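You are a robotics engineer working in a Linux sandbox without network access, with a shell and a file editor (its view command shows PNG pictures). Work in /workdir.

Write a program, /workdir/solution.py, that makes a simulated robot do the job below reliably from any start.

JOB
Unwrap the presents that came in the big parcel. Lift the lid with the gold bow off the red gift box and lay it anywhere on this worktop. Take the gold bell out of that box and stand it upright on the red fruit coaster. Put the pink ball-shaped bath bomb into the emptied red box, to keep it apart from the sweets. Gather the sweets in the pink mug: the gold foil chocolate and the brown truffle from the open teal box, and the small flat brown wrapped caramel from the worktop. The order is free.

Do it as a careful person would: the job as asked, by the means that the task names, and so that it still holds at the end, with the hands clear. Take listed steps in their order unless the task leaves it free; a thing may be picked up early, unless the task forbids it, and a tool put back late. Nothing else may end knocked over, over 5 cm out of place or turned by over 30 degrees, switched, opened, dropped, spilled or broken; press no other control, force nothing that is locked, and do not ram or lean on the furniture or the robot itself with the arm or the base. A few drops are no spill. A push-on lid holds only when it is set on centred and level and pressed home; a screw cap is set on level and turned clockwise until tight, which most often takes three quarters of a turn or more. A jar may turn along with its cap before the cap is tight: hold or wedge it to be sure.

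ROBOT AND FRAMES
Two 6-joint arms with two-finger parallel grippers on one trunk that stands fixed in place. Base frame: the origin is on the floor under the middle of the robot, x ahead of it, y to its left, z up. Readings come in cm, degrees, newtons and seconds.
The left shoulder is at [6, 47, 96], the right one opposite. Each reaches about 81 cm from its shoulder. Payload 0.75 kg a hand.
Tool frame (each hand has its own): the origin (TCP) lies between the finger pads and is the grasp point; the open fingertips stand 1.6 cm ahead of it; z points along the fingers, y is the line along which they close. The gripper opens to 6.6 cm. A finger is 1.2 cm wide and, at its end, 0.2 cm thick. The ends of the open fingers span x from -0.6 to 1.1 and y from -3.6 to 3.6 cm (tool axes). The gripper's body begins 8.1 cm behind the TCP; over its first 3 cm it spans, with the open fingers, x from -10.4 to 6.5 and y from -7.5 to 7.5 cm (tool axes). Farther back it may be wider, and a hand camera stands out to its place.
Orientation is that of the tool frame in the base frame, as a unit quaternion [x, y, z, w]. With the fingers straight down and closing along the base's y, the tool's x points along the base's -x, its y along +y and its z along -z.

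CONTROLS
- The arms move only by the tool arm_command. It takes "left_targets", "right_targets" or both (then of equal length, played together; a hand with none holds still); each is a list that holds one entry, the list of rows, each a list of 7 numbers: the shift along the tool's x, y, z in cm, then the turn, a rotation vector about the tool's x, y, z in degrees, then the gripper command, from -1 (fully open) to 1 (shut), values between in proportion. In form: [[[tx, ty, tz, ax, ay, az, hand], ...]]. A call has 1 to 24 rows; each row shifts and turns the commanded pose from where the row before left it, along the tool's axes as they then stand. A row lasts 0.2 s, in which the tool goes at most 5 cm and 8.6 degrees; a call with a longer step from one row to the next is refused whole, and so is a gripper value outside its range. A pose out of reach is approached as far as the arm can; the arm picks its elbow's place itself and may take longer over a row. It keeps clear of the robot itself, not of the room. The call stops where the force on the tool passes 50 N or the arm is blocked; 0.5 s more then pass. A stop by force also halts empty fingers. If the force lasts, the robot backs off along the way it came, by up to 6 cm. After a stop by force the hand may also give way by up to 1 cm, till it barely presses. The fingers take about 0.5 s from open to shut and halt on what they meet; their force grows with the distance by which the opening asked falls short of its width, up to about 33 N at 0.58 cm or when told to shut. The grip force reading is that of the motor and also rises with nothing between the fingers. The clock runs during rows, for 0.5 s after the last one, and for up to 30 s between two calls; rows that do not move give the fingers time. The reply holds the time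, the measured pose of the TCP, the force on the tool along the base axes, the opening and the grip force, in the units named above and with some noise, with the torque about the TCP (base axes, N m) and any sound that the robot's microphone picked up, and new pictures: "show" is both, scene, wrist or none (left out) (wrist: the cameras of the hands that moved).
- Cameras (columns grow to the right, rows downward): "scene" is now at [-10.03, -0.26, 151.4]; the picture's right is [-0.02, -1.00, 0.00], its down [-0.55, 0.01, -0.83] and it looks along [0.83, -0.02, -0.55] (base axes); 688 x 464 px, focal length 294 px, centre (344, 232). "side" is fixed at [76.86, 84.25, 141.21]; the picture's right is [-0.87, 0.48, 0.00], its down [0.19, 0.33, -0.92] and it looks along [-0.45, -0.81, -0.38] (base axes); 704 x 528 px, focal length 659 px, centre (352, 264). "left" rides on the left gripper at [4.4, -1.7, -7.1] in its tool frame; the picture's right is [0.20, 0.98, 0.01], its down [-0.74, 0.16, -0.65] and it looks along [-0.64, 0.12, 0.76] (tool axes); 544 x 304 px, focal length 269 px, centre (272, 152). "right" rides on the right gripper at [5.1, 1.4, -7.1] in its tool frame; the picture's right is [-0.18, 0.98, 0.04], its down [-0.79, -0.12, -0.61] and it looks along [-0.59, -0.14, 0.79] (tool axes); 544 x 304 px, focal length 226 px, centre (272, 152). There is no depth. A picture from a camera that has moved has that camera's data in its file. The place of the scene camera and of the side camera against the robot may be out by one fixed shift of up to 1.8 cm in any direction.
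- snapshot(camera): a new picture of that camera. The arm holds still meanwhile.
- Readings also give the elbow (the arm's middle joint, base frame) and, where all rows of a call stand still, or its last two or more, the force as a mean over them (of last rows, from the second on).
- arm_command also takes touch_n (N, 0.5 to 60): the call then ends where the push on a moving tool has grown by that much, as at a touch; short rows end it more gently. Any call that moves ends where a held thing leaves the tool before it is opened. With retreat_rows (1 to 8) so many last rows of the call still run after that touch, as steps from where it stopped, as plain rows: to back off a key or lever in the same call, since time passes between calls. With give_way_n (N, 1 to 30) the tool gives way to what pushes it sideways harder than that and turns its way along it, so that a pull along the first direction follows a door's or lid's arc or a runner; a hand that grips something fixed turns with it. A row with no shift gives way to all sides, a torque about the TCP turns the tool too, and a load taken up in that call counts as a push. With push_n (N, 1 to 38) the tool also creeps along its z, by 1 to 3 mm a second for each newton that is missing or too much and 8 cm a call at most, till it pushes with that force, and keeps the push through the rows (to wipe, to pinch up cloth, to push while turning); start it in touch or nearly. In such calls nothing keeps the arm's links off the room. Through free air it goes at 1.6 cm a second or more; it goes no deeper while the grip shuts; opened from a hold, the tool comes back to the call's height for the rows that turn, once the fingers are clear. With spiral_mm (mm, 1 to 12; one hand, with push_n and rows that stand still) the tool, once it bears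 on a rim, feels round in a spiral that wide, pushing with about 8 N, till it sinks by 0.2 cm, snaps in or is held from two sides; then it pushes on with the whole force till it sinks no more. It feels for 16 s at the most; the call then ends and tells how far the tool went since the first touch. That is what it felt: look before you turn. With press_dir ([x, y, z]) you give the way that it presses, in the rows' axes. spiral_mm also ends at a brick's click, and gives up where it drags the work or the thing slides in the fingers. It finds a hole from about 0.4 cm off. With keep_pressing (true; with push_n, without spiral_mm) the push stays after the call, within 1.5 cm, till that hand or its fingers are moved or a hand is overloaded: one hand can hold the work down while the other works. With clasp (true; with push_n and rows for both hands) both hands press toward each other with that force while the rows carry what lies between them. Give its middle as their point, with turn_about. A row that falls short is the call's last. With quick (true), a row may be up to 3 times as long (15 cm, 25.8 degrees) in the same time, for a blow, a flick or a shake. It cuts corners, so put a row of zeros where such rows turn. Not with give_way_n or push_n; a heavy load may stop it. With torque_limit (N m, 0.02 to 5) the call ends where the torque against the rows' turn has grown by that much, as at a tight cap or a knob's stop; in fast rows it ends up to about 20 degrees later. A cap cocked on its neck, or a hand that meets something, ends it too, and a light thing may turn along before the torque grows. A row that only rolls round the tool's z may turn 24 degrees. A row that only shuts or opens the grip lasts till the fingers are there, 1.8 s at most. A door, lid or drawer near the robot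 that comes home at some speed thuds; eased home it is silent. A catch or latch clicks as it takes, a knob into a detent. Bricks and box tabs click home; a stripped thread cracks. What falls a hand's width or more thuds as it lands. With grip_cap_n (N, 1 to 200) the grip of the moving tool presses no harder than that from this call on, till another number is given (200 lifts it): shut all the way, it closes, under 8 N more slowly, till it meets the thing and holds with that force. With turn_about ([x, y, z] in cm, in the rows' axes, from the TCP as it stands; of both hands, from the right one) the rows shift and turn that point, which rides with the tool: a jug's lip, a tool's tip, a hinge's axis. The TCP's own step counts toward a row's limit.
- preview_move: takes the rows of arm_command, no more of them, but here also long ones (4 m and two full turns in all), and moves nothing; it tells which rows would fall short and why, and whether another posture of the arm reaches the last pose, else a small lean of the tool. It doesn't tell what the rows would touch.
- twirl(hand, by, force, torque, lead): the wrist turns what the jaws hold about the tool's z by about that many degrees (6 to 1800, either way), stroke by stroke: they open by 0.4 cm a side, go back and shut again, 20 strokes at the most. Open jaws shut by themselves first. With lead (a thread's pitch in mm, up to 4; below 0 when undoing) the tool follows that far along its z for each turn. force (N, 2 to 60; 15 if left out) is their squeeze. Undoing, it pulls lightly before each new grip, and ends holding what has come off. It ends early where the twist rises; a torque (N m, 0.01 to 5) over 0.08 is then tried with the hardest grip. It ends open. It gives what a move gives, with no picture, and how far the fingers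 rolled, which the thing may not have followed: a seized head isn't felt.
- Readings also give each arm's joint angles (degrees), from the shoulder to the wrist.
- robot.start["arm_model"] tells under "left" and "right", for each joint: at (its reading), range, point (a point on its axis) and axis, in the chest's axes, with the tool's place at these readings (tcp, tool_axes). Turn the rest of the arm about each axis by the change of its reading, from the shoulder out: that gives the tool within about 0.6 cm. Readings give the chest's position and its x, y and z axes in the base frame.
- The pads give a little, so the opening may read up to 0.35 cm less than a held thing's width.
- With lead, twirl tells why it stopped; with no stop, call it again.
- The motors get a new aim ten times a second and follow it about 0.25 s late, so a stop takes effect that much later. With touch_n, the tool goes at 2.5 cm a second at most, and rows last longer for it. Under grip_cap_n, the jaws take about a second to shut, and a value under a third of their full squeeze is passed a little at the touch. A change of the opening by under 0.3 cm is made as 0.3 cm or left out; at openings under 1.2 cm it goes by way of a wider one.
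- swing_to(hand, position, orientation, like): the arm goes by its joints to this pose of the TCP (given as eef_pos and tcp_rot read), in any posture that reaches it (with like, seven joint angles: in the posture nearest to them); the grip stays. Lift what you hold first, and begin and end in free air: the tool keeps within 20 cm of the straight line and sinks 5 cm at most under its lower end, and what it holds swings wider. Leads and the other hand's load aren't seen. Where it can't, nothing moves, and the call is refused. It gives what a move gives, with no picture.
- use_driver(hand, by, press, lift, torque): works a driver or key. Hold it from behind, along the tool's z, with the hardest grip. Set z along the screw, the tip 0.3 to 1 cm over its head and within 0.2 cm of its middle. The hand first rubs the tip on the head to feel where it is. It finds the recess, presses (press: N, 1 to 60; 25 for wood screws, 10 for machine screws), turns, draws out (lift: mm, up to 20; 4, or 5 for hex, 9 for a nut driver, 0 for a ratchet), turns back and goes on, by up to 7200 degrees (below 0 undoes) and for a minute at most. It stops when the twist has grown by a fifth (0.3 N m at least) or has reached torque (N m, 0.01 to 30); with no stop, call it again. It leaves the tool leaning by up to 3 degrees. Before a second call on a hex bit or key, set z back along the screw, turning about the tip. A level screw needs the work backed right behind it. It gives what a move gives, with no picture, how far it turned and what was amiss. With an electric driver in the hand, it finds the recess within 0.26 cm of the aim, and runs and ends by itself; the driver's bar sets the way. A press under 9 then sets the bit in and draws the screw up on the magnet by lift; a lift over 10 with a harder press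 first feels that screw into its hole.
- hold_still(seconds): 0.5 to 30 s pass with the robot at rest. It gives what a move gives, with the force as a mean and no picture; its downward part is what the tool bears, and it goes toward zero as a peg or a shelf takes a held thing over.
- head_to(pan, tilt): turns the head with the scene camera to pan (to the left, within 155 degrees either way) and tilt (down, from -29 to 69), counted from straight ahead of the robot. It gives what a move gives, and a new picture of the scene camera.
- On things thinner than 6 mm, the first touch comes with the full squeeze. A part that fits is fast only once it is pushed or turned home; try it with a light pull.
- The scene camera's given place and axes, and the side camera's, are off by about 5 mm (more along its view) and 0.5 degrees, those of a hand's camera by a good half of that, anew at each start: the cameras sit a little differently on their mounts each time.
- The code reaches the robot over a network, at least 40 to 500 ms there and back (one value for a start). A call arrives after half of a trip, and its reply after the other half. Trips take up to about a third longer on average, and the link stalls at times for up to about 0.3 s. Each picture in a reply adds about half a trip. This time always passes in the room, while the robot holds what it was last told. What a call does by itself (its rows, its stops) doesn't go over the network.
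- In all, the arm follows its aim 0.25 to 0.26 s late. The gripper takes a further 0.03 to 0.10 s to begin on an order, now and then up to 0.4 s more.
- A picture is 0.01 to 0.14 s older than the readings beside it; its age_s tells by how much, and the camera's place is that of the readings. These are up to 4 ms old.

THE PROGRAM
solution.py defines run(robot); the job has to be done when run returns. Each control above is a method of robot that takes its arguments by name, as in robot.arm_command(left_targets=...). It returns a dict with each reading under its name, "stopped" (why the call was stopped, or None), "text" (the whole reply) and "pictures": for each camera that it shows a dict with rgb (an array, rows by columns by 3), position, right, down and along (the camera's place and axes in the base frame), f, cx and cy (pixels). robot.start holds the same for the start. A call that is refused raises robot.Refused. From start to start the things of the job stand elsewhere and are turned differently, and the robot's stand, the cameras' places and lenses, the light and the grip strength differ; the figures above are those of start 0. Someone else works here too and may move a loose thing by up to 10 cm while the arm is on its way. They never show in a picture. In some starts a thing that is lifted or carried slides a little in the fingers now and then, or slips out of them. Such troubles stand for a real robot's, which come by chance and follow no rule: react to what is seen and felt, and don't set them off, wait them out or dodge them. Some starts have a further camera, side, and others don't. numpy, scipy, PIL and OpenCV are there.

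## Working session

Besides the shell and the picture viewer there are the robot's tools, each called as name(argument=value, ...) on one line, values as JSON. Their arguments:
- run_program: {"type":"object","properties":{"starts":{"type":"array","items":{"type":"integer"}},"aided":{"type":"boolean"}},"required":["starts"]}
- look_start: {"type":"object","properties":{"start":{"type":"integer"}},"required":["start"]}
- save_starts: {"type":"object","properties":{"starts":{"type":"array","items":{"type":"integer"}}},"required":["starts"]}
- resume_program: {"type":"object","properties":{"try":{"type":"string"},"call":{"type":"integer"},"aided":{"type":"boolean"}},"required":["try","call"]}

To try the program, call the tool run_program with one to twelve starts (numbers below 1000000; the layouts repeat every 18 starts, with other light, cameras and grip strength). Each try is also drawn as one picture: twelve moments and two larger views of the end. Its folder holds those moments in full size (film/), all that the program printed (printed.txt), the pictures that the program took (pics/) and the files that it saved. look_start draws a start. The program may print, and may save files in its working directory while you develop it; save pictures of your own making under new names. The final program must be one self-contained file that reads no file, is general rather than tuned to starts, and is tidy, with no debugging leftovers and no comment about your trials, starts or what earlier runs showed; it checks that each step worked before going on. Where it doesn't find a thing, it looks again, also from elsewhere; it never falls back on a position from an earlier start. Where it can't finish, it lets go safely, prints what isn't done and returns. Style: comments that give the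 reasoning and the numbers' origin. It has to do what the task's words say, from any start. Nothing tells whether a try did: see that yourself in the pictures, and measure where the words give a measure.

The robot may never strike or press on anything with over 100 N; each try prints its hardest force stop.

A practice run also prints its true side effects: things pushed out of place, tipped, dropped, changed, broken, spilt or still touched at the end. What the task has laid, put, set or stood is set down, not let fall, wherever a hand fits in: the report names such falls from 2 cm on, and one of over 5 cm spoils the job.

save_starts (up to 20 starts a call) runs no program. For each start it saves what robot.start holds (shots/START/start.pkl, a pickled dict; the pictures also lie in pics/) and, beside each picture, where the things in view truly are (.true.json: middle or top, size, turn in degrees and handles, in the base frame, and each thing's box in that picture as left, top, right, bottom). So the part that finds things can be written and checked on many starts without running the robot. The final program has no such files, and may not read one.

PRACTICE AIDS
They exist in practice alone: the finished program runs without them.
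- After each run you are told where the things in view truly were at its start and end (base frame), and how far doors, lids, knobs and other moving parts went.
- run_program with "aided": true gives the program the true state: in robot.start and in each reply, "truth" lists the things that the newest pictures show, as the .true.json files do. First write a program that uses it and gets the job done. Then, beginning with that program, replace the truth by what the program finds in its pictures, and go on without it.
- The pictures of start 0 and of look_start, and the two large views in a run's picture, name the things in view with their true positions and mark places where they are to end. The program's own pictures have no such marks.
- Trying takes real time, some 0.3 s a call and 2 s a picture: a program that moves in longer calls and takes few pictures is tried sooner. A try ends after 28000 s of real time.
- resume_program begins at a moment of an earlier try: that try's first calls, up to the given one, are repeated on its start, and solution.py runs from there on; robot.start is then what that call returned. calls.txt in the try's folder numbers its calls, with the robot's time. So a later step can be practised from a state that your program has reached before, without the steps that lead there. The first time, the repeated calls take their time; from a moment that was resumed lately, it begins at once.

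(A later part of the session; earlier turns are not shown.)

```bash
cd /workdir && sed -n 1,330p src/g_job.py
```

```text
# ------------------------------------------------------------------------------------------- job

class Errand:
    """Bringing one thing to its place."""

    def __init__(self, name, grips, force, widths, target=None, place=None, after=()):
        self.name, self.grips, self.target, self.place = name, grips, target, place
        self.force, self.widths = force, widths  # the squeeze, and the gaps that mean it is held
        self.after = set(after)  # what has to be done first


# Chocolate keeps a dent from 7 N on; the rest is hard. The caramel is the last into the mug, as it fills it.
ERRANDS = [Errand("truffle", sweet_grips, 4.0, (1.7, 3.3), "mug", into_mug),
           Errand("foil chocolate", sweet_grips, 4.0, (1.3, 2.7), "mug", into_mug),
           Errand("caramel", caramel_grips, 6.0, (1.2, 3.25), "mug", into_mug),
           Errand("lid", lid_grips, 18.0, (1.0, 2.4)),
           Errand("bell", bell_grips, 18.0, (0.45, 1.6), "coaster", onto_coaster, after=["lid"]),
           Errand("bath bomb", bomb_grips, 12.0, (4.8, 6.7), "red box", into_red_box, after=["bell"])]
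# Where the task says that things are packed.
PACKED = {"truffle": "teal box", "foil chocolate": "teal box", "bell": "red box"}


def way_out(axes):
    """Up along the fingers' faces. Going straight up, the lower of two slanting fingers would set a ball rolling."""
    return UP - axes[2, 1] * axes[:, 1]


def slide_off(arm, p, axes, way):
    """Free a ball as wide as the open fingers: behind their tips they stand wider apart, and can leave sideways."""
    arm.line(p - 1.8 * way_out(axes), axes, pace=0.7)
    arm.line(p - way_out(axes) + 2.2 * way * axes[:, 0] * [1, 1, 0], axes, pace=0.7)


def rock_off(arm, p, axes, way):
    """Free a bow whose edge has caught on a fingertip: the fingers rock sideways, which the lying lid cannot."""
    for lean in (10 * way, -10 * way, 0):
        rocked = turn(np.cross(axes[:, 1], UP), lean) @ axes
        arm.line(p + TIP * (axes - rocked)[:, 2], rocked)


class Job:
    def __init__(self, robot):
        self.robot, self.world = robot, World(robot)
        self.arms = list(self.world.arms.values())
        self.missed_at = []  # places where a thing was not seen just before the hand got there
        self.sweets = np.zeros(3)  # what the last look into the mug showed
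        self.done = set()

    @property
    def carrier(self):
        """The arm that holds something, or None."""
        return next((arm for arm in self.arms if arm.load), None)

    # Moving

    def travel(self, arm, goal):
        arm.follow(plan_route(self.world, arm, goal), pace=2.5 if arm.load else 3.5, rest=2)

    def park(self, but=None):
        for arm in self.arms:
            home = inverse(arm.side, SHOULDER[arm.side] + [25, 0, 25], attitude(0, 5))
            if arm is not but and np.abs(arm.joints - home).max() > 8:
                self.travel(arm, home)

    def go(self, arm, p, axes):
        self.park(but=arm)
        self.travel(arm, arm.posture(p, axes))

    # Looking

    def look(self, point, distance, slant=0.0, away_from=()):
        arms = [self.carrier] if self.carrier else self.arms
        plans = [plan_look(self.world, arm, point, distance, slant, away_from) for arm in arms]
        plan = min(plans, key=lambda plan: plan.cost + 0.05 * length(point - SHOULDER[plan.arm.side]))
        if plan.cost > 2 * Plan.WORST:
            raise Failed("no hand can be brought to look there")
        self.go(plan.arm, *plan.pose)
        if not plan.arm.load and plan.arm.opening < FULL_GAP:
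            plan.arm.open_to(FULL_GAP)
        return self.world.picture(plan.arm.side)

    def survey(self, shift):
        """Pictures of the whole worktop, from places shifted by so much."""
        world = self.world
        self.park()
        reply = self.robot.head_to(pan=float(shift[1]), tilt=42)
        views = [View("scene", reply["pictures"]["scene"], world.belief, world.arms)]
        # Between the fingers a hand's camera takes in a patch some 25 cm wide.
        for spot in ((40, -60), (37, -42), (46, -28), (42, -12), (63, 6), (41, 8), (38, 30), (59, 28), (54, 48),
                     (36, 52)):
            views.append(self.look(np.r_[np.add(spot, shift), world.worktop], 34))
        return views

    def take_stock(self):
        """The first survey: it sets the cameras right, and finds the things and the clutter between them."""
        world, views = self.world, self.survey((0, 0))
        for camera in {view.camera for view in views}:
            own = [view for view in views if view.camera == camera]
            world.learn_cast(own)
            if camera != "scene":
                world.learn_mount(own)
        # The large things set the cameras right before the small ones are sought.
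        world.discover(views, "gift", "teal box", "mug", "bath bomb")
        world.calibrate(views)
        world.discover(views, "gift", "teal box", "mug", "bath bomb", "coaster")
        for view in views:
            world.update(view, world.standing, within=4)
        for name in world.standing:
            world.orient(views, name)
        world.remap()
        world.discover(views, "caramel")
        with contextlib.suppress(Failed):
            # The fingers have to spare the truffle's neighbour. If it is missed here, its own errand seeks it again.
            self.find("teal box")
            self.find("foil chocolate")

    def confirm(self, name):
        """Measure a thing from close by where it is believed to be, if need be from several sides."""
        world, sights, ragged = self.world, [], KINDS[name].ragged
        vessel, point = world.vessel_of(name), world.at(name, world.kind(name).middle)
        distance = near = 25 if KINDS[vessel or name].high[0] > 6 else 21
        for _ in range(5 if ragged else 4):
            # Seen from straight above, the mug shows nothing pink and the bell's handle no length.
            view, before = self.look(point, distance, 30 if name in ("mug", "bell") else 0, sights), world.at(name)
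            if name in world.update(view, [name, vessel]):
                # From one side alone, something else may pass for the caramel: a new place needs a second look.
                if not ragged or length(world.at(name) - before) < 1.5:
                    world.remap()
                    return True
                view.glimpses[name] = world.middle(name)
            sights.append((point - view.position) / length(point - view.position))
            # From farther off, the gap between the fingers takes in all places that it may have been moved to.
            distance = near if name in view.glimpses else 26 if vessel else 38
            point = view.glimpses.get(name, world.middle(vessel or name))
        return False

    def whereabouts(self, name):
        """The states in which to look for a thing, the likeliest first, and how well each is known."""
        world, met = self.world, name in self.world.belief.slots
        last = world.at(name) if met else np.zeros(3)
        vessels = [vessel for vessel in ("teal box", "red box") if vessel in world.standing and KINDS[name].small
                   and (length(world.at(vessel) - last) < 16 if met else vessel == PACKED.get(name))]
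        for vessel in vessels:
            yield np.r_[world.at(vessel)[:2], BOX_FLOOR, 0, 1, 1], 3.0
        for shift in ((5, -9), (-4, 8)):
            views = self.survey(shift)
            # Things stay near where they last were; but a ball rolls, and the caramel may have been mistaken.
            within = 25 if met and name not in ("bath bomb", "caramel") else np.inf
            for state in world.candidates(views, name, last, within)[:3]:
                world.put(name, state, 3.0)
                world.orient(views, name)
                yield world.belief[name], 3.0

    def find(self, name):
        """Measure a thing. If it is not where it was, look into the boxes near by, then all over."""
        world = self.world
        if name in world.standing and self.confirm(name):
            return
        last = world.belief[name] if name in world.belief.slots else None
        for state, spread in self.whereabouts(name):
            world.put(name, state, spread)
            if self.confirm(name):
                return
        if last is not None:
            world.put(name, last, 10.0)
        world.standing.discard(name)
        raise Hopeless(f"the {name} was not found")

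    # Handling

    def grip_state(self, source):
        """The state of the thing that a grip on source would hold."""
        return self.world.belief[source] + LID_SEAT * (source == "gift") * np.eye(6)[2]

    def destination(self, errand, arm, load, gap):
        """The plan for setting a load down: in its place, else on the worktop, on the way there."""
        world = self.world
        if errand.name == "lid":
            def liking(spots):
                # Near the box, but off the patch that both arms reach, where things are passed across.
                shared = np.exp(-(length(spots[:, :2] - [33, 0]) / 14) ** 2)
                return 0.12 * length(spots - world.at("gift")) + 5 * shared

            return onto_worktop(world, arm, load, gap, liking), True
        plan = errand.place(world, arm, load, gap)
        nearest = min(SHOULDER, key=lambda side: length(world.at(errand.target) - SHOULDER[side]))
        # A tight fit is put up with only if the other hand would do no better.
        if plan.cost < Plan.WORST * (1 if arm.side == nearest else 0.65):
            return plan, True

        def stretch(spots):
            # With its fingers down, an arm reaches easily to 48 cm, and hardly beyond 66.
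            return np.interp(length(spots - SHOULDER[nearest]), (48, 66, 80), (0, 7, Plan.WORST))

        return onto_worktop(world, arm, load, gap, stretch), False

    def choose_grip(self, errand, source):
        """The grip that is best for both picking up and setting down."""
        options = []
        for arm in self.arms:
            for grip in errand.grips(self.world, arm, source):
                if grip.cost < Plan.WORST:
                    load = Load(errand.name, self.grip_state(source), self.world.worktop, *grip.pose)
                    plan, final = self.destination(errand, arm, load, 0.9 * errand.widths[1])
                    if plan.cost < Plan.WORST:
                        options.append((grip.cost + plan.cost + 20 * (not final), grip))
        if not options:
            raise Hopeless(f"no hand can reach the {errand.name} and carry it on")
        return min(options, key=lambda option: option[0])[1]

    def watch(self, plan, name, leeway):
        """Look once more at what the hand is heading for, and give up the plan if that has been moved."""
        world, before, place = self.world, plan.pose[0], self.world.at(name)
        for loose in {name, plan.vessel} - {None}:
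            world.belief.loosen(loose, [0.15, 0.15, 0, 0, 0, 0])
        # A load hides most of what the hand's camera would show.
        view = world.picture("scene" if plan.arm.load else plan.arm.side)
        seen = name in world.update(view, [name, plan.vessel], within=0)
        world.nudge(plan.vessel)
        # If it was missed here before and yet found in place, the hand's shadow hides it.
        hidden = any(length(place - missed) < 0.6 for missed in self.missed_at)
        if length(plan.pose[0] - before) > leeway or not (seen or hidden) and world.gone(view, name):
            self.missed_at.append(place)
            raise Failed(f"the {name} is no longer where it was")

    def pick_up(self, errand):
        world = self.world
        source = "gift" if errand.name == "lid" and "red box" not in world.standing else errand.name
        self.find(source)
        grip = self.choose_grip(errand, source)
        arm, (p, axes) = grip.arm, grip.pose
        # Drawn back along the camera's gaze, the hand keeps the thing in the middle of its picture.
        for back in (8, 10, 12, 14):
            start = p - back * axes @ arm.gaze
            if world.clearances(arm, arm.posture(start, axes)[None], FULL_GAP).min() > 1:
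                break
        self.go(arm, start, axes)
        arm.learn()
        self.watch(grip, source, 1.2)
        arm.open_to(grip.gap)
        arm.line(grip.pose[0] - 7.5 * axes[:, 2], axes)
        for short in (4.5, 2.0, 0.0):
            p, axes = grip.pose
            if not arm.approach(p, axes, -axes[:, 2], short):
                raise Failed(f"the fingers were held up short of the {errand.name}")
            if short:
                self.watch(grip, source, 0.5)
        arm.shut(errand.force)
        for ease in (0.15, 0.3, 0.45, 0.65, 0.9):
            if arm.gap > errand.widths[1]:
                # So light a squeeze cannot drag the fingertips over what they rest on.
                arm.line(p + ease * UP, axes)
                arm.shut(errand.force)
        if not errand.widths[0] < arm.gap < errand.widths[1]:
            arm.open_to(grip.gap)
            raise Failed(f"the fingers missed the {errand.name}")
        p, axes = arm.pose
        state = self.grip_state(source)
        # Closing has pushed the thing to the middle between the fingers.
        state[:2] -= ((world.middle(source) - p) @ axes[:, 1] * axes[:, 1])[:2]
        arm.load, held = Load(errand.name, state, world.worktop, p, axes), arm.gap
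        world.standing.discard(source)
        if source == "gift":
            world.put("red box", world.belief["gift"] * [1, 1, 0, 1, 1, 1], 0.5)
        arm.line(p + UP * (KINDS[grip.vessel].high[2] + 1.5 if grip.vessel else 4), pace=1.0)
        if arm.gap < min(errand.widths[0], held - 0.3):
            raise Failed(f"the {errand.name} slipped out")

    def set_down(self, errand, plan, target=None):
        """Bring the load to where the plan says, and let go of it if the target is still there."""
        world, arm, (p, axes) = self.world, plan.arm, plan.pose
        if plan.cost > Plan.WORST:
            raise Failed(f"there is no place for the {errand.name} within reach")
        lowest = (p + arm.load.points @ axes.T)[:, 2].min() - world.worktop
        rise = KINDS[plan.vessel].high[2] + 2 - lowest if plan.vessel else 3
        self.go(arm, p + (rise + 1.5) * UP, axes)
        arm.learn()
        arm.line(p + rise * UP, axes)
        arm.learn()
        if target:
            self.watch(plan, target, 0.8)
        p, axes = plan.pose
        if plan.vessel == "mug":
            arm.approach(p, axes, UP)
        elif arm.approach(p, axes, UP, 1.1):
            arm.touch_down(p, axes, 2.0)
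        held = arm.gap
        if held < errand.widths[0]:
            raise Failed(f"the {errand.name} slipped out")
        if arm.pose[0][2] > p[2] + 2.5:
            raise Failed(f"the {errand.name} was held up above its place")
        if target == "mug":
            self.watch(plan, target, 1.5)
        self.let_go(arm, plan.gap)
        if errand.name == "lid":
            self.shed(arm, held, rock_off)
        elif held > FULL_GAP - 0.6:
            self.shed(arm, held, slide_off)
        arm.line(np.r_[arm.pose[0][:2], p[2] + (rise if plan.vessel else 4)], pace=1.0)
        if target == "mug":
            # In the mug the fingers could hardly open; what still clings to them drops now.
            arm.open_to(FULL_GAP)

    def shed(self, arm, held, loosen):
        """Make sure that a thing stays behind when the open fingers rise: closing then, they must meet nothing."""
        (p, axes), gap = arm.pose, arm.opening
        for way in (-1, 1, -1.35):
            here, out = arm.pose[0], way_out(axes)
            arm.line(here + out * (p[2] + 3 - here[2]) / out[2], axes, pace=0.7)
            arm.open_to(held - 0.7)
            loose = arm.gap < held - 0.35
            if not loose:
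                arm.line(p, axes, pace=1.0)
            arm.open_to(gap)
            if loose:
                return
            loosen(arm, p, axes, way)

    def let_go(self, arm, gap):
        """Open the fingers and note where the thing should now be."""
        world, load, (p, axes) = self.world, arm.load, arm.pose
        arm.load = None
        x, y, _ = p + axes @ (load.foot if load.name == "bell" else load.middle)
        state = np.r_[x, y, 0, bearing(axes @ load.axes[:, 0]), load.state[4:]]
        world.put(load.name, state, 1.0)
        if world.vessel_of(load.name):
            state[2] = MUG_FLOOR if world.vessel_of(load.name) == "mug" else BOX_FLOOR
        elif "coaster" in world.standing and world.distance("coaster", world.at(load.name)) < 0:
```

```bash
cd /workdir && sed -n 330,440p src/g_job.py; cat src/e_arm.py
```

```text
        elif "coaster" in world.standing and world.distance("coaster", world.at(load.name)) < 0:
            state[2] = COASTER_HEIGHT
        world.put(load.name, state, 1.0)
        if load.name == "lid" and world.distance("red box", world.at("lid")) < 0:
            # It has fallen back on its box: into its seat, or up to 2 cm higher onto the rim.
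            world.standing -= {"lid", "red box"}
            world.put("gift", state + np.eye(6)[2], 1.0)
            world.belief.loosen("gift", np.eye(6)[2])
        arm.open_to(gap)

    def put_aside(self, errand):
        """Stand the load on the nearest bare spot."""
        arm = self.carrier
        plan = onto_worktop(self.world, arm, arm.load, arm.gap, lambda spots: 0.2 * length(spots - arm.pose[0]))
        self.set_down(errand, plan)

    def recover(self, errand):
        """After a failure: note a load that is lost, and lift the hands clear."""
        arm = self.carrier
        if arm:
            with contextlib.suppress(Failed):
                # What merely lies between the fingers stays behind now.
                arm.line(arm.pose[0] + 1.5 * UP, pace=1.0)
            arm.shut(errand.force)
            if arm.gap < errand.widths[0]:
                self.let_go(arm, 2.0)
        for arm in self.arms:
            if arm.pose[0][2] < self.world.worktop + 14:
                arm.line(np.r_[arm.pose[0][:2], self.world.worktop + 15], pace=1.0)

    def check(self, errand):
        """Look whether the thing has come to rest where it belongs."""
        world, name, target = self.world, errand.name, errand.target
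        if target == "mug":
            world.standing.discard(name)
            self.find("mug")
            before, self.sweets = self.sweets, world.sweets_in_mug(self.look(world.middle("mug"), 21))
            # Of the smallest sweet some 3 square cm show. Mottling is the less sure sign.
            return np.maximum(self.sweets - before, 0) @ [1, 1, 0.5] > 2
        self.find(name)
        if target and target not in world.seen:
            self.find(target)
        if target == "coaster":
            # So far off its middle, the bell's lip still rests on the coaster.
            return length((world.at(name) - world.at(target))[:2]) < 1.8
        return world.vessel_of(name) == target

    def attempt(self, errand):
        """Go on with an errand from wherever it stands. True once it is done."""
        world, target, arm = self.world, errand.target, self.carrier
        seen = world.update(world.picture("scene"), world.standing)
        if arm is None:
            if target and world.vessel_of(errand.name) == target:
                return self.check(errand)  # it has slipped out right over its place
            if target:
                self.find(target)
            self.pick_up(errand)
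        # A hand can look past a slim load. If the target is not found so, the search needs free hands.
        elif target and not (arm.gap < 4 and self.confirm(target) or target in seen):
            self.put_aside(errand)
            return False
        arm = self.carrier
        plan, final = self.destination(errand, arm, arm.load, arm.gap)
        self.set_down(errand, plan, target if final else None)
        if final and not self.check(errand):
            raise Failed(f"the {errand.name} is not in its place")
        return final

    def carry_out(self, errand):
        """Try an errand until it works, and end with empty hands."""
        for _ in range(7):
            try:
                if self.attempt(errand):
                    self.done.add(errand.name)
                    return
            except Failed as failure:
                print(f"{errand.name}: {failure}")
                with contextlib.suppress(Failed):
                    self.recover(errand)
                if isinstance(failure, Hopeless):
                    break
        with contextlib.suppress(Failed):
            if self.carrier:
                self.put_aside(errand)
        if self.carrier:
            # With no bare spot in reach, it is lowered onto whatever lies below.
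            arm, (p, axes) = self.carrier, self.carrier.pose
            with contextlib.suppress(Failed):
                arm.touch_down(p, axes, p[2] - self.world.worktop)
            self.let_go(arm, arm.gap + 1)
            self.recover(errand)

    def work(self):
        self.take_stock()
        # What fails at first may work once the other things are out of the way.
        for errand in ERRANDS * 2:
            if errand.name not in self.done and errand.after <= self.done:
                self.carry_out(errand)
        self.park()


def run(robot):
    job = Job(robot)
    try:
        job.work()
    except Failed as failure:
        print("Stopped:", failure)
    for errand in ERRANDS:
        if errand.name not in job.done:
            print(f"Not done: bringing the {errand.name} to the {errand.target or 'worktop'}.")


# ------------------------------------------------------------------------------------------ arms

class Failed(Exception):
    """A step did not work; the text says why."""


class Hopeless(Failed):
    """As things stand, trying again would not help."""


class Load:
    """A thing in the fingers: its foot, axes and shape in the tool frame."""

    def __init__(self, name, state, worktop, p, tool):
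        kind = KINDS[name]
        self.name, self.state = name, state
        self.foot = (placed(np.zeros(3), state, worktop) - p) @ tool
        self.middle = (placed(kind.middle, state, worktop) - p) @ tool
        self.axes = tool.T @ turn(UP, state[3])
        self.parts = [(placed(part, state, worktop) - p) @ tool for part in kind.parts + kind.extras]
        points = np.vstack(self.parts)
        if len(points) < 30:
            points = np.unique(((points[:, None] + points) / 2).reshape(-1, 3).round(2), axis=0)
        # Farthest-point sampling keeps the extremes, which are what can collide.
        chosen = [length(points - self.middle).argmax()]
        for _ in range(39):
            chosen.append(length(points[:, None] - points[chosen]).min(1).argmax())
        self.points = points[chosen]


class Arm:
    """One arm, moved in true joint angles, that is, readings corrected by the calibration."""

    # Friction holds each joint this far behind its command (a little under the measured half band).
    FRICTION = np.array([0.12, 0.8, 0.4, 0.12, 0.15, 0.12])

    def __init__(self, robot, side, belief):
        self.robot, self.side, self.belief = robot, side, belief
        self.read(robot.start)
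        self.adopt_reading()
        self.opening, self.load = FULL_GAP, None
        self.lens = (np.array(robot.start["pictures"][side]["position"]) - self.read_p) @ self.read_axes
        self.gaze = np.array([0.5, 0, 1.0]) - self.lens  # from the lens to between the fingertips
        self.gaze /= length(self.gaze)

    def read(self, reply):
        self.read_p = np.array(reply[self.side + "_eef_pos"], float)
        self.read_axes = Rotation.from_quat(reply[self.side + "_tcp_rot"]).as_matrix()
        self.motors = inverse(self.side, self.read_p, self.read_axes)
        self.gap = reply[self.side + "_finger_gap"]

    def adopt_reading(self):
        """Rows are relative to the robot's last command, so that command is tracked here."""
        self.aim = self.read_p, self.read_axes
        self.wanted = self.motors.copy()
        self.trim, self.way = np.zeros(6), np.zeros(6)

    def error(self, q):
        return joint_error(self.side, q, self.belief[self.side])

    @property
    def joints(self):
        return self.motors + self.error(self.motors)

    @property
    def pose(self):
        return forward(self.side, self.joints)[:2]

    def slack(self, q):
        """Degrees left to the nearest joint bound; below 0 the posture is out of reach."""
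        motors = q - self.belief[self.side][:6]
        out = UPPER_ARM * np.sin(np.radians(q[..., 1] + CRANK)) + FOREARM * np.sin(np.radians(q[..., 1] + q[..., 2]))
        # The wrist also keeps 14 cm off the waist's axis, near which the waist would have to whirl.
        return np.minimum(np.minimum(motors - JOINT_LOW, JOINT_HIGH - motors).min(-1), 2 * (out - 14))

    def bounded(self, q):
        """The nearest postures that the joints can take; on the way they may pass their bounds a little."""
        offsets = self.belief[self.side][:6]
        return np.clip(q, JOINT_LOW - 2.5 + offsets, JOINT_HIGH + 2.5 + offsets)

    def send(self, rows, **options):
        grip = float(np.clip(1 - 2 * self.opening / FULL_GAP, -1, 1))
        rows = [[*map(float, row), grip] for row in rows]
        for first in range(0, len(rows), 24):
            try:
                reply = self.robot.arm_command(**{self.side + "_targets": [rows[first:first + 24]]}, **options)
            except self.robot.Refused as refusal:
                self.adopt_reading()
                raise Failed(str(refusal)) from refusal
            self.read(reply)
            if reply["stopped"] or "out of reach" in reply["text"]:
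                self.adopt_reading()
                raise Failed(reply["stopped"] or "the arm fell short")

    def follow(self, path, pace=3.5, rest=1):
        """Go through the postures of path, at most pace cm a row, easing in and out."""
        path = np.atleast_2d(path)
        path = np.vstack([self.motors, path - self.error(path - self.error(path))])
        path = np.clip(path, JOINT_LOW - 2.5, JOINT_HIGH + 2.5)
        # Rows needed for each leg; a degree at the three big joints moves the tool up to 1.2 cm.
        steps = np.diff(path, axis=0)
        p = forward(self.side, path)[0]
        need = np.max([length(np.diff(p, axis=0)) / pace, length(steps[:, :3]) / (2.2 * pace),
                       np.abs(steps[:, 3:]).max(1) / min(6.0, 3 * pace)], axis=0)
        marks = np.r_[0, np.cumsum(need + 1e-6)]
        count = int(np.ceil(marks[-1])) + (2 if marks[-1] > 1 else 0)
        speeds = np.minimum(1, np.minimum(np.arange(count) + 1, count - np.arange(count)) / 3)
        rows, before = [], self.motors
        for t in np.cumsum(speeds) / speeds.sum() * marks[-1]:
            q = np.array([np.interp(t, marks, column) for column in path.T])
            moved = np.abs(q - before) > 0.08
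            self.way = np.where(moved, np.sign(q - before), self.way)
            before = np.where(moved, q, before)
            rows += self.rows_to(*forward(self.side, q + self.lead(q))[:2])
        self.wanted = path[-1]
        self.send(rows + [np.zeros(6)] * rest)

    def lead(self, q):
        """How far beyond q the command has to lie. The shoulder's sag and friction grow with reach."""
        out = length((forward(self.side, q)[0] - SHOULDER[self.side])[:2]) - 30
        return self.trim + self.way * self.FRICTION + out * (0.012 * self.way[1] - 0.025) * np.eye(6)[1]

    def rows_to(self, p, axes):
        """Rows from the last command to this pose, within the 5 cm and 8.6 degrees of a row."""
        start, frame = self.aim
        spin = rotation_vector(frame.T @ axes)
        count = int(max(length(p - start) / 4.8, length(spin) / 8.3)) + 1
        self.aim = p, axes
        return [np.r_[(frame @ rotation(spin * i / count)).T @ (p - start), spin] / count for i in range(count)]

    def miss(self):
        """From where the tool is to where it was sent."""
        return forward(self.side, self.wanted)[0] - self.read_p

    def learn(self, share=0.8):
        """In free air, what a joint falls short by is sag, to be added to later commands."""
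        self.trim = np.clip(self.trim + share * np.clip(self.wanted - self.motors, -1.5, 1.5), -3, 3)

    def posture(self, p, axes):
        """Joint angles for a pose; beyond reach the fingers tilt away from the shoulder as far as needed."""
        out = p - SHOULDER[self.side]
        cosine = (out @ out + HAND ** 2 - WRIST_REACH ** 2) / (2 * HAND * length(out))
        excess = np.degrees(np.arccos(axes[:, 2] @ out / length(out)) - np.arccos(np.clip(cosine, -1, 1)))
        hinge = np.cross(axes[:, 2], out)
        return inverse(self.side, p, turn(hinge / length(hinge), max(excess, 0)) @ axes)

    def line(self, p, axes=None, pace=1.5):
        """Move the tool along a straight line."""
        start, frame = self.pose
        spin = np.zeros(3) if axes is None else rotation_vector(frame.T @ axes)
        shares = np.linspace(0, 1, int(length(p - start)) + 2)[1:]
        self.follow([self.posture(start + t * (p - start), frame @ rotation(t * spin)) for t in shares], pace)

    def approach(self, p, axes, back, short=0.0):
        """Come from the side of back to so far short of p, each leg mending the last one's miss.

        False if the tool is held up: it stays behind, and does not come on when asked once more.
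        """
        for left in (9.5, 8.0, 6.0, 4.5, 3.2, 2.0, 1.1, 0.4, 0.0):
            if left == short or short < left < (self.pose[0] - p) @ back - 0.5:
                self.line(p + left * back, axes)
                behind = -self.miss() @ back
                if behind > 0.7:
                    self.learn(0.7 / behind)
                    self.line(p + left * back, axes)
                    if -self.miss() @ back > behind - 0.2:
                        self.learn(-0.7 / behind)
                        return False
                self.learn()
        return True

    def touch_down(self, p, axes, beyond):
        """Sink toward p and up to so far beyond. At a touch the soft arm stays behind its command."""
        least = np.inf
        for height in np.arange(self.pose[0][2] - p[2] - 0.3, -beyond, -0.3):
            self.line(p + height * UP, axes)
            least = min(least, -self.miss()[2])
            if -self.miss()[2] > max(least, -0.1) + 0.45:
                return True
        return False

    def open_to(self, gap):
        self.opening = min(gap, FULL_GAP)
        for _ in range(3):
            self.send([np.zeros(6)] * 2)
            if abs(self.gap - self.opening) < 0.35:
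                return

    def shut(self, force):
        """Close with that force until the fingers have come to rest."""
        self.opening = 0.0
        for _ in range(6):
            before = self.gap
            self.send([np.zeros(6)] * 2, grip_cap_n=force)
            if abs(self.gap - before) < 0.05:
                return
```

```bash
cd /workdir && cat src/d_world.py
```

```text
# ----------------------------------------------------------------------------------------- world

# The part of the room that the arms can reach, as a grid of 1 cm.
CELLS = np.stack(np.meshgrid(np.arange(10.0, 90.0), np.arange(-100.0, 100.0), indexing="ij"), -1)
REACHABLE = np.any([length(CELLS - shoulder[:2]) < 81 for shoulder in SHOULDER.values()], 0)
TALLEST = 25  # kitchen clutter is no taller than a litre carton


def cell_values(table, places):
    """A table over CELLS, read at these places."""
    return sample(table, (places[..., :2] - CELLS[0, 0])[..., ::-1])


class Clutter:
    """All that is not part of the job: space is taken unless views see bare worktop through it."""

    def __init__(self):
        self.voxels = block(CELLS[:, 0, 0], CELLS[0, :, 1], np.arange(TALLEST)).reshape(*CELLS.shape[:2], -1, 3)
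        self.votes = np.zeros(self.voxels.shape[:3] + (3,), np.float32)
        self.free = np.zeros(CELLS.shape[:2], bool)
        self.open = np.zeros(CELLS.shape[:2])  # 0 under clutter, 1 on the rest of the worktop, between these beyond it
        self.set_heights(np.full(CELLS.shape[:2], TALLEST) * (CELLS[..., 0] > 25))

    def vote(self, view, known, worktop):
        flanked = view.flanked(known)
        bare = view.mask("bare") & ~flanked
        ballots = np.dstack([bare, ~bare, flanked]) & known[..., None]
        self.votes += sample(ballots, view.project(self.voxels + worktop * UP))

    def rebuild(self, explained):
        """Turn the votes into heights, leaving out the cells that the job's own things explain."""
        bare, taken, flanked = np.moveaxis(self.votes, 3, 0)
        # Where half of the views show upright edges on both sides, 3 to 6 cm up, stands a glass at least, 10 cm tall.
        glass = (flanked - 0.45 * (bare + taken))[..., 3:7].mean(2) > 0.3
        glass = grown(ndimage.binary_opening(glass & ~explained, np.ones((4, 4))), 1)
        ground = ndimage.median_filter(bare[..., 0] > 0.4 * taken[..., 0], 3) & ~glass
        on_worktop = CELLS[..., 0] > self.front_edge(ground)
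        self.free = ground & on_worktop
        self.open = np.where(on_worktop, ground | explained, 0.6)
        solid = (bare <= 0.4 * taken) & (taken[..., :1] > 0.5) | glass[..., None] & (np.arange(TALLEST) <= 10)
        self.set_heights(ndimage.grey_opening(np.cumprod(solid, 2).sum(2) * on_worktop * ~explained, 3))

    @staticmethod
    def front_edge(ground):
        """For each y, the x of the line with most bare cells behind it and fewest before it."""
        xs, slopes = grid(np.arange(15, 36, 0.5), np.linspace(-0.2, 0.2, 41))
        ys = CELLS[0, :, 1]
        lines = np.stack(np.broadcast_arrays(xs[:, None] + slopes[:, None] * ys, ys), -1)
        step = sum(np.sign(d) * cell_values(ground, lines + [d, 0]).sum(1) for d in (-2, -1, 1, 2))
        return lines[step.argmax(), :, 0]

    def set_heights(self, heights):
        self.heights = heights
        solid = np.arange(TALLEST + 8) < heights[..., None]
        self.field = ndimage.distance_transform_edt(~solid) - ndimage.distance_transform_edt(solid) - 0.5

    def distance(self, points, worktop):
        index = np.rint(points - [*CELLS[0, 0], worktop]).astype(int)
        return self.field[tuple(np.moveaxis(np.clip(index, 0, np.array(self.field.shape) - 1), -1, 0))]


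class World:
    """What is known about the worktop, and the looking that keeps it true."""

    def __init__(self, robot):
        self.robot, self.belief = robot, Belief()
        # Spreads: joint offsets and sag that give the stated 2 to 6 degrees; the stated mounts.
        for side in SHOULDER:
            self.belief.set(side, np.zeros(16), [1.2, 1.2, 1.2, 3, 2.5, 3, 0.7, 0.7, 1, 1] + [0.35] * 6)
        self.belief.set("scene", np.zeros(6), [1.0] * 3 + [0.5] * 3)
        self.belief.set("wobble", np.zeros(6), np.ones(6))
        # A kitchen worktop is some 90 cm high; the pictures tell the rest.
        self.belief.set("worktop", [91.0], [2.0])
        self.arms = {side: Arm(robot, side, self.belief) for side in SHOULDER}
        self.standing = set()  # the things whose places are known
        self.seen = set()  # those measured in the latest view
        self.casts, self.clutter = {}, Clutter()

    @property
    def worktop(self):
        return self.belief["worktop"][0]

    def at(self, name, point=(0, 0, 0)):
        return placed(np.asarray(point, float), self.belief[name], self.worktop)

    def middle(self, name):
        return self.at(name, KINDS[name].middle)

    def parts(self, name):
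        return [self.at(name, part) for part in KINDS[name].parts + KINDS[name].extras]

    def put(self, name, state, spread):
        """Note that a thing now stands about there, to within spread cm."""
        kind = KINDS[name]
        self.belief.set(name, state, [spread, spread, 0.05, 20 if kind.period else 0.01] + [kind.size_spread] * 2)
        self.standing.add(name)

    def nudge(self, vessel):
        """Note that the fingers may have brushed this vessel."""
        if vessel:
            self.belief.loosen(vessel, [0.4, 0.4, 0, 3 if KINDS[vessel].period else 0, 0, 0])

    def picture(self, camera):
        return View(camera, self.robot.snapshot(camera=camera)["pictures"][camera], self.belief, self.arms)

    def learn_cast(self, views):
        """The worktop's colour in one camera: most of the darker pixels at its level show it."""
        logs = []
        for view in views:
            uv = view.project(np.c_[CELLS[18:60, 40:160].reshape(-1, 2), np.full(42 * 120, self.worktop)])
            logs.append(np.log(sample(view.smooth, uv)[sample(~view.robot_cover(), uv) > 0.99] + 3))
        logs = np.vstack(logs)
        logs = logs[np.hypot(logs[:, 0] - logs[:, 1], logs[:, 2] - logs[:, 1]) < 0.75]
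        light = logs.mean(1)
        logs = logs[light < np.percentile(light, 20) + 0.7]
        self.casts[views[0].camera] = np.median(logs - logs.mean(1, keepdims=True), 0) + np.median(logs.mean(1))

    def learn_mount(self, views):
        """Where a hand's camera sits, from the fingertips, which stay sharp in a mean of its views."""
        view, side = views[0], views[0].camera
        image = blurred(np.mean([v.rgb.max(2) for v in views], 0), 1)
        tips = [finger_slice(0, view.postures[side][1], sign) for sign in (-1, 1)]
        h = self.belief.pick(side)[-6:]
        info, u = np.linalg.inv(h @ self.belief.cov @ h.T), np.zeros(6)

        def project(points, change):
            return view.project(points, view.mount(self.belief[side][-6:] + change))

        for reach in (25, 18, 10, 6, 3):
            points, uv, normals = outline_points(tips, lambda p: project(p, u))
            near_tip = points[:, 2] > -0.6
            points, uv, normals = points[near_tip], uv[near_tip], normals[near_tip]
            t = np.arange(-reach - 1, reach + 1.1, 0.25)
            shades = np.log(sample(image, uv[:, None] + t[:, None] * normals[:, None]) + 10)
            edges = uv + t[4:-4][(shades[:, 8:] - shades[:, :-8]).argmax(1), None] * normals
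            u, cov = robust_fit(lambda c: np.sum((project(points, c) - edges) * normals, 1), u, info,
                                2.5, reach / 4)
        self.belief.condition(h, u, cov)

    def enter(self, view):
        """Make a view ready for fitting. Play in the joints gives each one a small error of its own."""
        self.belief.set("wobble", np.zeros(6), [0.02] * 6 if view.camera == "scene" else [0.1] * 3 + [0.25] * 3)
        view.refresh()
        view.balance(self.casts[view.camera])
        view.clear = ~view.robot_cover()
        turns = view.pose_jacobian()[3:]
        view.spread = np.sqrt(np.diag(turns @ self.belief.cov @ turns.T).max())
        return view

    def vessel_of(self, name):
        """The vessel within whose walls the thing lies, or None."""
        for vessel in self.standing if name in self.standing else ():
            kind = KINDS[vessel]
            offset = (self.at(name) - self.at(vessel)) @ turn(UP, self.belief[vessel][3])
            if kind.wall and KINDS[name].small and np.abs(offset[:2]).max() < kind.high[0]:
                return vessel
        return None

    def kind(self, name):
        return BOXED_KINDS[name] if name in BOXED_KINDS and self.vessel_of(name) else KINDS[name]

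    def evidence(self, view, name):
        """The pixels of a thing's colour, and those that can tell at all: not taken by something else."""
        known, vessel, colour = view.clear, self.vessel_of(name), self.kind(name).colour
        # What stands behind a thing matters only if it can show and be taken for its colour.
        unmistakable = name in self.standing and (vessel or colour in ("teal", "pink", "pale"))
        for other in self.standing - {name}:
            parts = self.parts(other)
            if other == vessel:
                rim = parts[0][parts[0][:, 2] > parts[0][:, 2].max() - 0.01]
                known = known & view.cover([rim + 0.08 * (rim.mean(0) - rim)])
            elif self.vessel_of(other) == name or (name, other) == ("bell", "coaster"):
                continue
            elif (not unmistakable or vessel and self.vessel_of(other) == vessel
                  or length((self.at(other) - view.position)[:2]) < length((self.at(name) - view.position)[:2])):
                known = known & ~grown(view.cover(parts), 3)
        return view.mask(colour), known

    def climb(self, view, name, state, evidence, step):
        """Shift and turn the thing, in ever smaller steps, to where it best covers its colour."""
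        kind = self.kind(name)
        best = Sighting(view, kind, state, self.worktop, evidence)
        moves = np.eye(6)[[0, 1, 3] if kind.period else [0, 1]] * [1, 1, 1, 9, 1, 1]
        while step > 0.1 and best.seen > 0.1:
            tries = [Sighting(view, kind, best.state + sign * step * move, self.worktop, evidence)
                     for move in moves for sign in (-1, 1)]
            better = max(tries, key=lambda s: s.score)
            if better.score > best.score + 1e-3:
                best = better
            else:
                step /= 2
        return best

    def search(self, view, name, state, within):
        """Sightings within that distance of the state's place, the best first."""
        kind, evidence = self.kind(name), self.evidence(view, name)
        corners = square(2 * np.sqrt(kind.high[0] * kind.high[1]), kind.low[2], kind.high[2])
        places = np.dstack([CELLS, np.full(CELLS.shape[:2], self.worktop + state[2])])[:, :, None] + corners
        uv = view.project(places)
        centre, half = (uv.max(2) + uv.min(2)) / 2, (uv.max(2) - uv.min(2)) / 2 + 1
        sums = cv2.integral((evidence[0] & evidence[1]).astype(np.uint8))

        def count(scale):
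            (x0, y0), (x1, y1) = (np.moveaxis(np.clip(centre + s * half, 0, view.shape[::-1]).astype(int), 2, 0)
                                  for s in (-scale, scale))
            return (sums[y1, x1] - sums[y0, x1] - sums[y1, x0] + sums[y0, x0]) / (4 * half.prod(2))

        # A first guess from boxes: full of the colour inside, free of it around.
        guess = count(0.6) / 0.36 - (count(1.3) - count(0.95))
        guess[(view.depth(places).min(2) < 3) | (length(CELLS - state[:2]) > within) | ~REACHABLE] = 0
        peaks = np.argwhere((guess == ndimage.maximum_filter(guess, 3 if kind.high[0] < 2 else 5)) & (guess > 0.2))
        found = []
        for ij in sorted(map(tuple, peaks), key=lambda ij: -guess[ij])[:10 if kind.ragged else 5]:
            turned = [Sighting(view, kind, np.r_[CELLS[ij], state[2], state[3] + yaw, state[4:]], self.worktop,
                               evidence) for yaw in np.arange(-kind.period / 2, kind.period / 2 + 1, 22.5)]
            found.append(self.climb(view, name, max(turned, key=lambda s: s.score).state, evidence,
                                    max(kind.high[0] / 3, 0.5)))
        return sorted(found, key=lambda s: -s.score)

    def measure(self, view, name, state, evidence):
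        """Fit the thing's outline to the view, together with the camera's pose.

        Gives how surprising the result is (a chi square, infinite if it does not fit) and the update.
        """
        kind, belief, worktop = self.kind(name), self.belief, self.worktop
        believed, (mask, known) = belief[name], evidence
        h = np.vstack([view.pose_jacobian(), belief.pick(name)])
        h[8] += belief.pick("worktop")[0]
        # The last unknown is by how many pixels blur lets the outline look too large.
        info = np.diag(np.r_[np.zeros(12), 1 / (3.0 if kind.ragged else 0.4) ** 2])
        info[:12, :12] = np.linalg.inv(h @ belief.cov @ h.T)
        u = np.r_[np.zeros(6), state - believed, 0]
        pixels_per_cm = view.f / view.depth(placed(kind.middle, state, worktop))

        def project(points, u):
            pose = view.position + u[:3], rotation(u[3:6]) @ view.axes
            return view.project(placed(points, believed + u[6:12], worktop), pose)

        def outline(u, coloured):
            """The outline where it can be seen. Around an opening, the colour ends at the near rim, not the far."""
            points, _, normals = outline_points(kind.parts, lambda p: project(p, u))
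            if coloured and kind.hollow is not None:
                points[points[:, 2] > kind.high[2] - 0.01, :2] *= -1
            uv = project(points, u)
            shown = (sample(known, uv + 3 * normals) > 0.99) & (sample(known, uv) > 0.99)
            return points[shown], uv[shown], normals[shown], len(uv)

        for reach in (3 + 0.5 * pixels_per_cm, 2 + 0.2 * pixels_per_cm, 0, 0):
            points, uv, normals, count = outline(u, reach)
            if len(uv) < 16:
                return np.inf, None
            if reach or kind.ragged:
                offsets = view.mask_edges(mask, uv, normals, reach or 2 + 0.4 * pixels_per_cm)
            else:
                offsets = view.contrast_edges(uv, normals)
            edges = uv + np.nan_to_num(offsets)[:, None] * normals
            good = ~np.isnan(offsets) & (sample(known, edges + 3 * normals) > 0.99) & (sample(known, edges) > 0.99)
            if good.sum() < 16:
                return np.inf, None
            points, edges, normals = points[good], edges[good], normals[good]
            # Errors run alike along an edge: a whole outline counts as 8 readings of 0.4 px and 0.5 mm.
            noise = np.hypot(0.4, (0.25 if kind.ragged else 0.05) * pixels_per_cm) * np.sqrt(count / 8)
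            u, cov = robust_fit(lambda u: np.sum((project(points, u) - edges) * normals, 1) + u[12], u, info,
                                noise, max(3 if kind.ragged else 0.8, reach / 3))
        misses = np.abs(np.sum((project(points, u) - edges) * normals, 1) + u[12])
        fitting = np.median(misses) < 1 + (0.3 if kind.ragged else 0.06) * pixels_per_cm
        if fitting and not kind.small:
            # A speckled worktop has edges everywhere; a true outline also runs along the edge of the colour.
            _, uv, normals, _ = outline(u, True)
            fitting = len(uv) and np.isfinite(view.mask_edges(mask, uv, normals, 1.5 + 0.12 * pixels_per_cm)).mean() > 0.6
        return u @ info @ u if fitting else np.inf, (h, u[:12], cov[:12, :12])

    def track(self, view, name, within=0.0):
        """Update a thing from a view, searching up to that far if it has moved. True if it was measured."""
        kind, evidence, belief = self.kind(name), self.evidence(view, name), self.belief
        sighting = self.climb(view, name, belief[name], evidence, max(kind.high[0] / 4, 0.4))
        if within and sighting.score < 0.5:
            best = max([sighting] + self.search(view, name, belief[name], within), key=lambda s: s.score)
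            if best.score > 0.2:
                view.glimpses[name] = placed(kind.middle, best.state, self.worktop)
            if best.score > 0.45:
                sighting = best
        # A glimpse of a part may refine what is known, but not settle an unknown place or camera.
        known = belief.spread(name)[0] < 1.2 and view.spread < 0.7
        if sighting.fill < 0.6 or sighting.score < (0.2 if known else 0.45):
            return False
        before = belief.saved()
        for moved in (False, True) if sighting.score > 0.45 else (False,):
            if moved:
                self.put(name, sighting.state, 5.0)
            surprise, update = self.measure(view, name, sighting.state, evidence)
            if surprise < 20:
                belief.condition(*update)
                view.refresh()
                if Sighting(view, kind, belief[name], self.worktop, evidence).fill > sighting.fill - 0.25:
                    return True
            belief.restore(before)
            view.refresh()
        return False

    def as_believed(self, view, name):
        return Sighting(view, self.kind(name), self.belief[name], self.worktop, self.evidence(view, name))

    def gone(self, view, name):
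        """Whether the view shows the thing's place, and the thing is not there."""
        sighting = self.as_believed(view, name)
        return sighting.seen > 0.3 and sighting.fill < 0.35

    def calibrate(self, views):
        """Fit the cameras and the things to the first views.

        One bad fit early on would spoil all later ones, so the views are taken in several orders,
        and the outcome is kept that explains them best.
        """
        start, outcomes, random = self.belief.saved(), [], np.random.default_rng(0)
        names = [name for name in KINDS if name in self.standing]
        for _ in range(5):
            self.belief.restore(start)
            for view in map(self.enter, [views[0], *random.permutation(views[1:])]):
                for name in names:
                    self.track(view, name, 4)
            score = sum(max(self.as_believed(view, name).score, 0) for view in map(self.enter, views) for name in names)
            outcomes.append((score, self.belief.saved()))
        self.belief.restore(max(outcomes, key=lambda outcome: outcome[0])[1])

    def update(self, view, sought=(), within=14.0):
        """Track all things in a view, vessels before their contents. Gives the names of those seen."""
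        self.enter(view)
        self.seen = seen = set()
        for name in [name for name in KINDS if name in self.standing]:
            radius = max(self.kind(name).high[1], 1.2)
            if radius * view.f < (6 if name in sought else 7.5) * view.depth(self.middle(name)):
                continue  # too few pixels across to be measured
            contents, before = [n for n in self.standing if self.vessel_of(n) == name], self.belief[name]
            if self.track(view, name, within * (name in sought)):
                seen.add(name)
            moved = self.belief[name] - before
            for inside in contents if length(moved[:2]) > 1.5 else ():
                self.put(inside, self.belief[inside] + moved * [1, 1, 0, 0, 0, 0], 2.0)
        things = view.cover([part for name in self.standing for part in self.parts(name)])
        self.clutter.vote(view, view.clear & ~grown(things, 4), self.worktop)
        return seen

    def sweets_in_mug(self, view):
        """The square cm in the mug that are redder and that are yellower than its lining, and that hide its wall."""
        self.enter(view)
        mouth = view.cover([self.at("mug", lathe([(MUG_RADIUS - 0.8, MUG_HEIGHT)]))]) & view.clear
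        if not mouth.any():
            return np.zeros(3)
        lining = mouth & (view.light >= np.median(view.light[mouth]))
        a, b = (blurred(tint, 1.5)[mouth] - np.median(tint[lining]) for tint in (view.redness, view.blueness))
        # The caramel may mirror the lining's own colour, but it leans high up on the smooth wall.
        wall = mouth & ~view.cover([self.at("mug", lathe([(MUG_RADIUS - 0.2, 2.0)]))])
        areas = np.array([np.sum(a > 0.11), np.sum(b < -0.35), np.sum(wall & view.mask("mottled"))])
        return areas * (view.depth(self.at("mug", 2 * UP)) / view.f) ** 2

    def candidates(self, views, name, near=(0, 0), within=np.inf):
        """States in which the thing may stand on the worktop; first the one on which most views agree."""
        self.standing.discard(name)
        start, ragged = np.r_[near[:2], 0, 0, 1, 1.0], KINDS[name].ragged
        states = [s.state for view in map(self.enter, views)
                  for s in self.search(view, name, start, within)[:4 if ragged else 2] if s.score > 0.35]
        votes = np.zeros(len(states))
        for view in views:
            evidence = self.evidence(view, name)
            for i, state in enumerate(states):
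                # Many an edge looks mottled, but only what lies flat is at the very same place in all views.
                s = self.climb(view, name, state, evidence, 0.0 if ragged else 1.0)
                score = max(s.score if length(s.state[:2] - state[:2]) < 6 else -1, -0.4 * s.seen)
                # Squared, since a thing of like colour fits fairly from all sides, but well from none.
                votes[i] += score * abs(score) - 0.12 * s.seen
        for i, state in enumerate(states if ragged else ()):
            # It also has bare worktop all around it.
            around = placed(lathe([(1, 0)]) * (KINDS[name].high + 2.5), state, self.worktop)
            votes[i] += 2 * (cell_values(self.clutter.open, around).mean() - 0.8)
        chosen = []
        for i in np.argsort(-votes):
            if votes[i] > 0.15 and all(length((states[i] - state)[:2]) > 3 for state in chosen):
                chosen.append(states[i])
        return chosen

    def discover(self, views, *names):
        """Note each thing that is still missing at its likeliest place, if it has one."""
        for name in names:
            for state in () if name in self.standing else self.candidates(views, name)[:1]:
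                self.put(name, state, 10.0)

    def orient(self, views, name):
        """Outlines do not tell how the lid's flat ribbon and the mug's handle lie; their colours do."""
        if name == "mug":
            parts, colour, turns = [MUG_HANDLE], "pink", np.arange(0, 360, 10)
        elif name in ("gift", "lid"):
            parts = [block((-0.5, 0.5), ends, KINDS[name].high[2:]) for ends in ((-6.5, -4.5), (4.5, 6.5))]
            colour, turns = "gold", np.array([0, 90])
        else:
            return
        votes = np.zeros(len(turns))
        for view in map(self.enter, views):
            known = self.evidence(view, name)[1] & ~(grown(view.cover(self.parts(name)[:1]), 3) & (name == "mug"))
            # Seen from the side, the handle is mostly hole.
            worth = known * (view.mask(colour) - 0.2)
            votes += [worth[view.cover([self.at(name, part @ turn(UP, -a)) for part in parts])].sum() for a in turns]
        self.belief.mean[self.belief.slots[name][3]] += turns[votes.argmax()]

    def distance(self, name, points, padding=None):
        """From the points to a thing, taken as solid down to the worktop; or to its walls, padded outward."""
        kind, state = KINDS[name], self.belief[name]
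        local, distances = (points - self.at(name)) @ turn(UP, state[3]), []
        for part in kind.parts + kind.extras:
            low, high = part.min(0) * state[[4, 4, 5]], part.max(0) * state[[4, 4, 5]]
            if kind.period or part is MUG_HANDLE:
                beside = np.maximum(*(np.maximum(low[i] - local[..., i], local[..., i] - high[i]) for i in (0, 1)))
            else:
                beside = np.hypot(local[..., 0], local[..., 1]) - high[0]
            if padding is not None and part is kind.parts[0]:
                beside = np.maximum(-beside - kind.wall, beside - padding)
            above = local[..., 2] - high[2]
            distances.append(np.where((beside > 0) & (above > 0), np.hypot(beside, above), np.maximum(beside, above)))
        return np.min(distances, 0)

    def footprints(self, margin, ignore=None):
        cells = np.dstack([CELLS, np.full(CELLS.shape[:2], self.worktop)])
        return np.any([self.distance(name, cells) < margin for name in self.standing - {ignore}], 0)

    def remap(self):
        self.clutter.rebuild(self.footprints(1.5))

    def free_radius(self, ignore=None):
        """For each cell, how far around it the worktop is known to be bare."""
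        return ndimage.distance_transform_edt(self.clutter.free & ~self.footprints(1.0, ignore)) - 0.5

    def clearances(self, arm, q, gap, load=None, ignore=None, vessel=None):
        """For each posture, the room between the arm and each obstacle: clutter, worktop, things."""
        p, tool, elbow = forward(arm.side, q)
        spheres = hand_spheres(gap, arm.lens)
        if load:
            spheres = np.vstack([spheres, np.pad(load.points, ((0, 0), (0, 1)))])
        wrist = p - HAND * tool[..., 2]
        links = np.stack([wrist + t * (elbow - wrist) for t in np.linspace(0, 1, 6)], 1)
        points = np.concatenate([p[:, None] + spheres[:, :3] @ np.swapaxes(tool, 1, 2), links], 1)
        radii = np.r_[spheres[:, 3], np.full(6, 4.0)]
        rooms = [(self.clutter.distance(points, self.worktop) - radii).min(1),
                 (points[..., 2] - radii)[:, radii > 0].min(1) - self.worktop]
        # The fingers and the load belong inside the vessel, so for them its outside counts as wall.
        padding = np.broadcast_to(np.where(radii > 0, 0.7, 3.0), points.shape[:2])
        for name in self.standing - {ignore, load and load.name}:
            near = length(points - self.middle(name)) < length(KINDS[name].high) + 5 + radii
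            distances = np.full(near.shape, 9.0)
            distances[near] = self.distance(name, points[near], padding[near] if name == vessel else None)
            rooms.append((distances - radii).min(1))
        return np.array(rooms)
```

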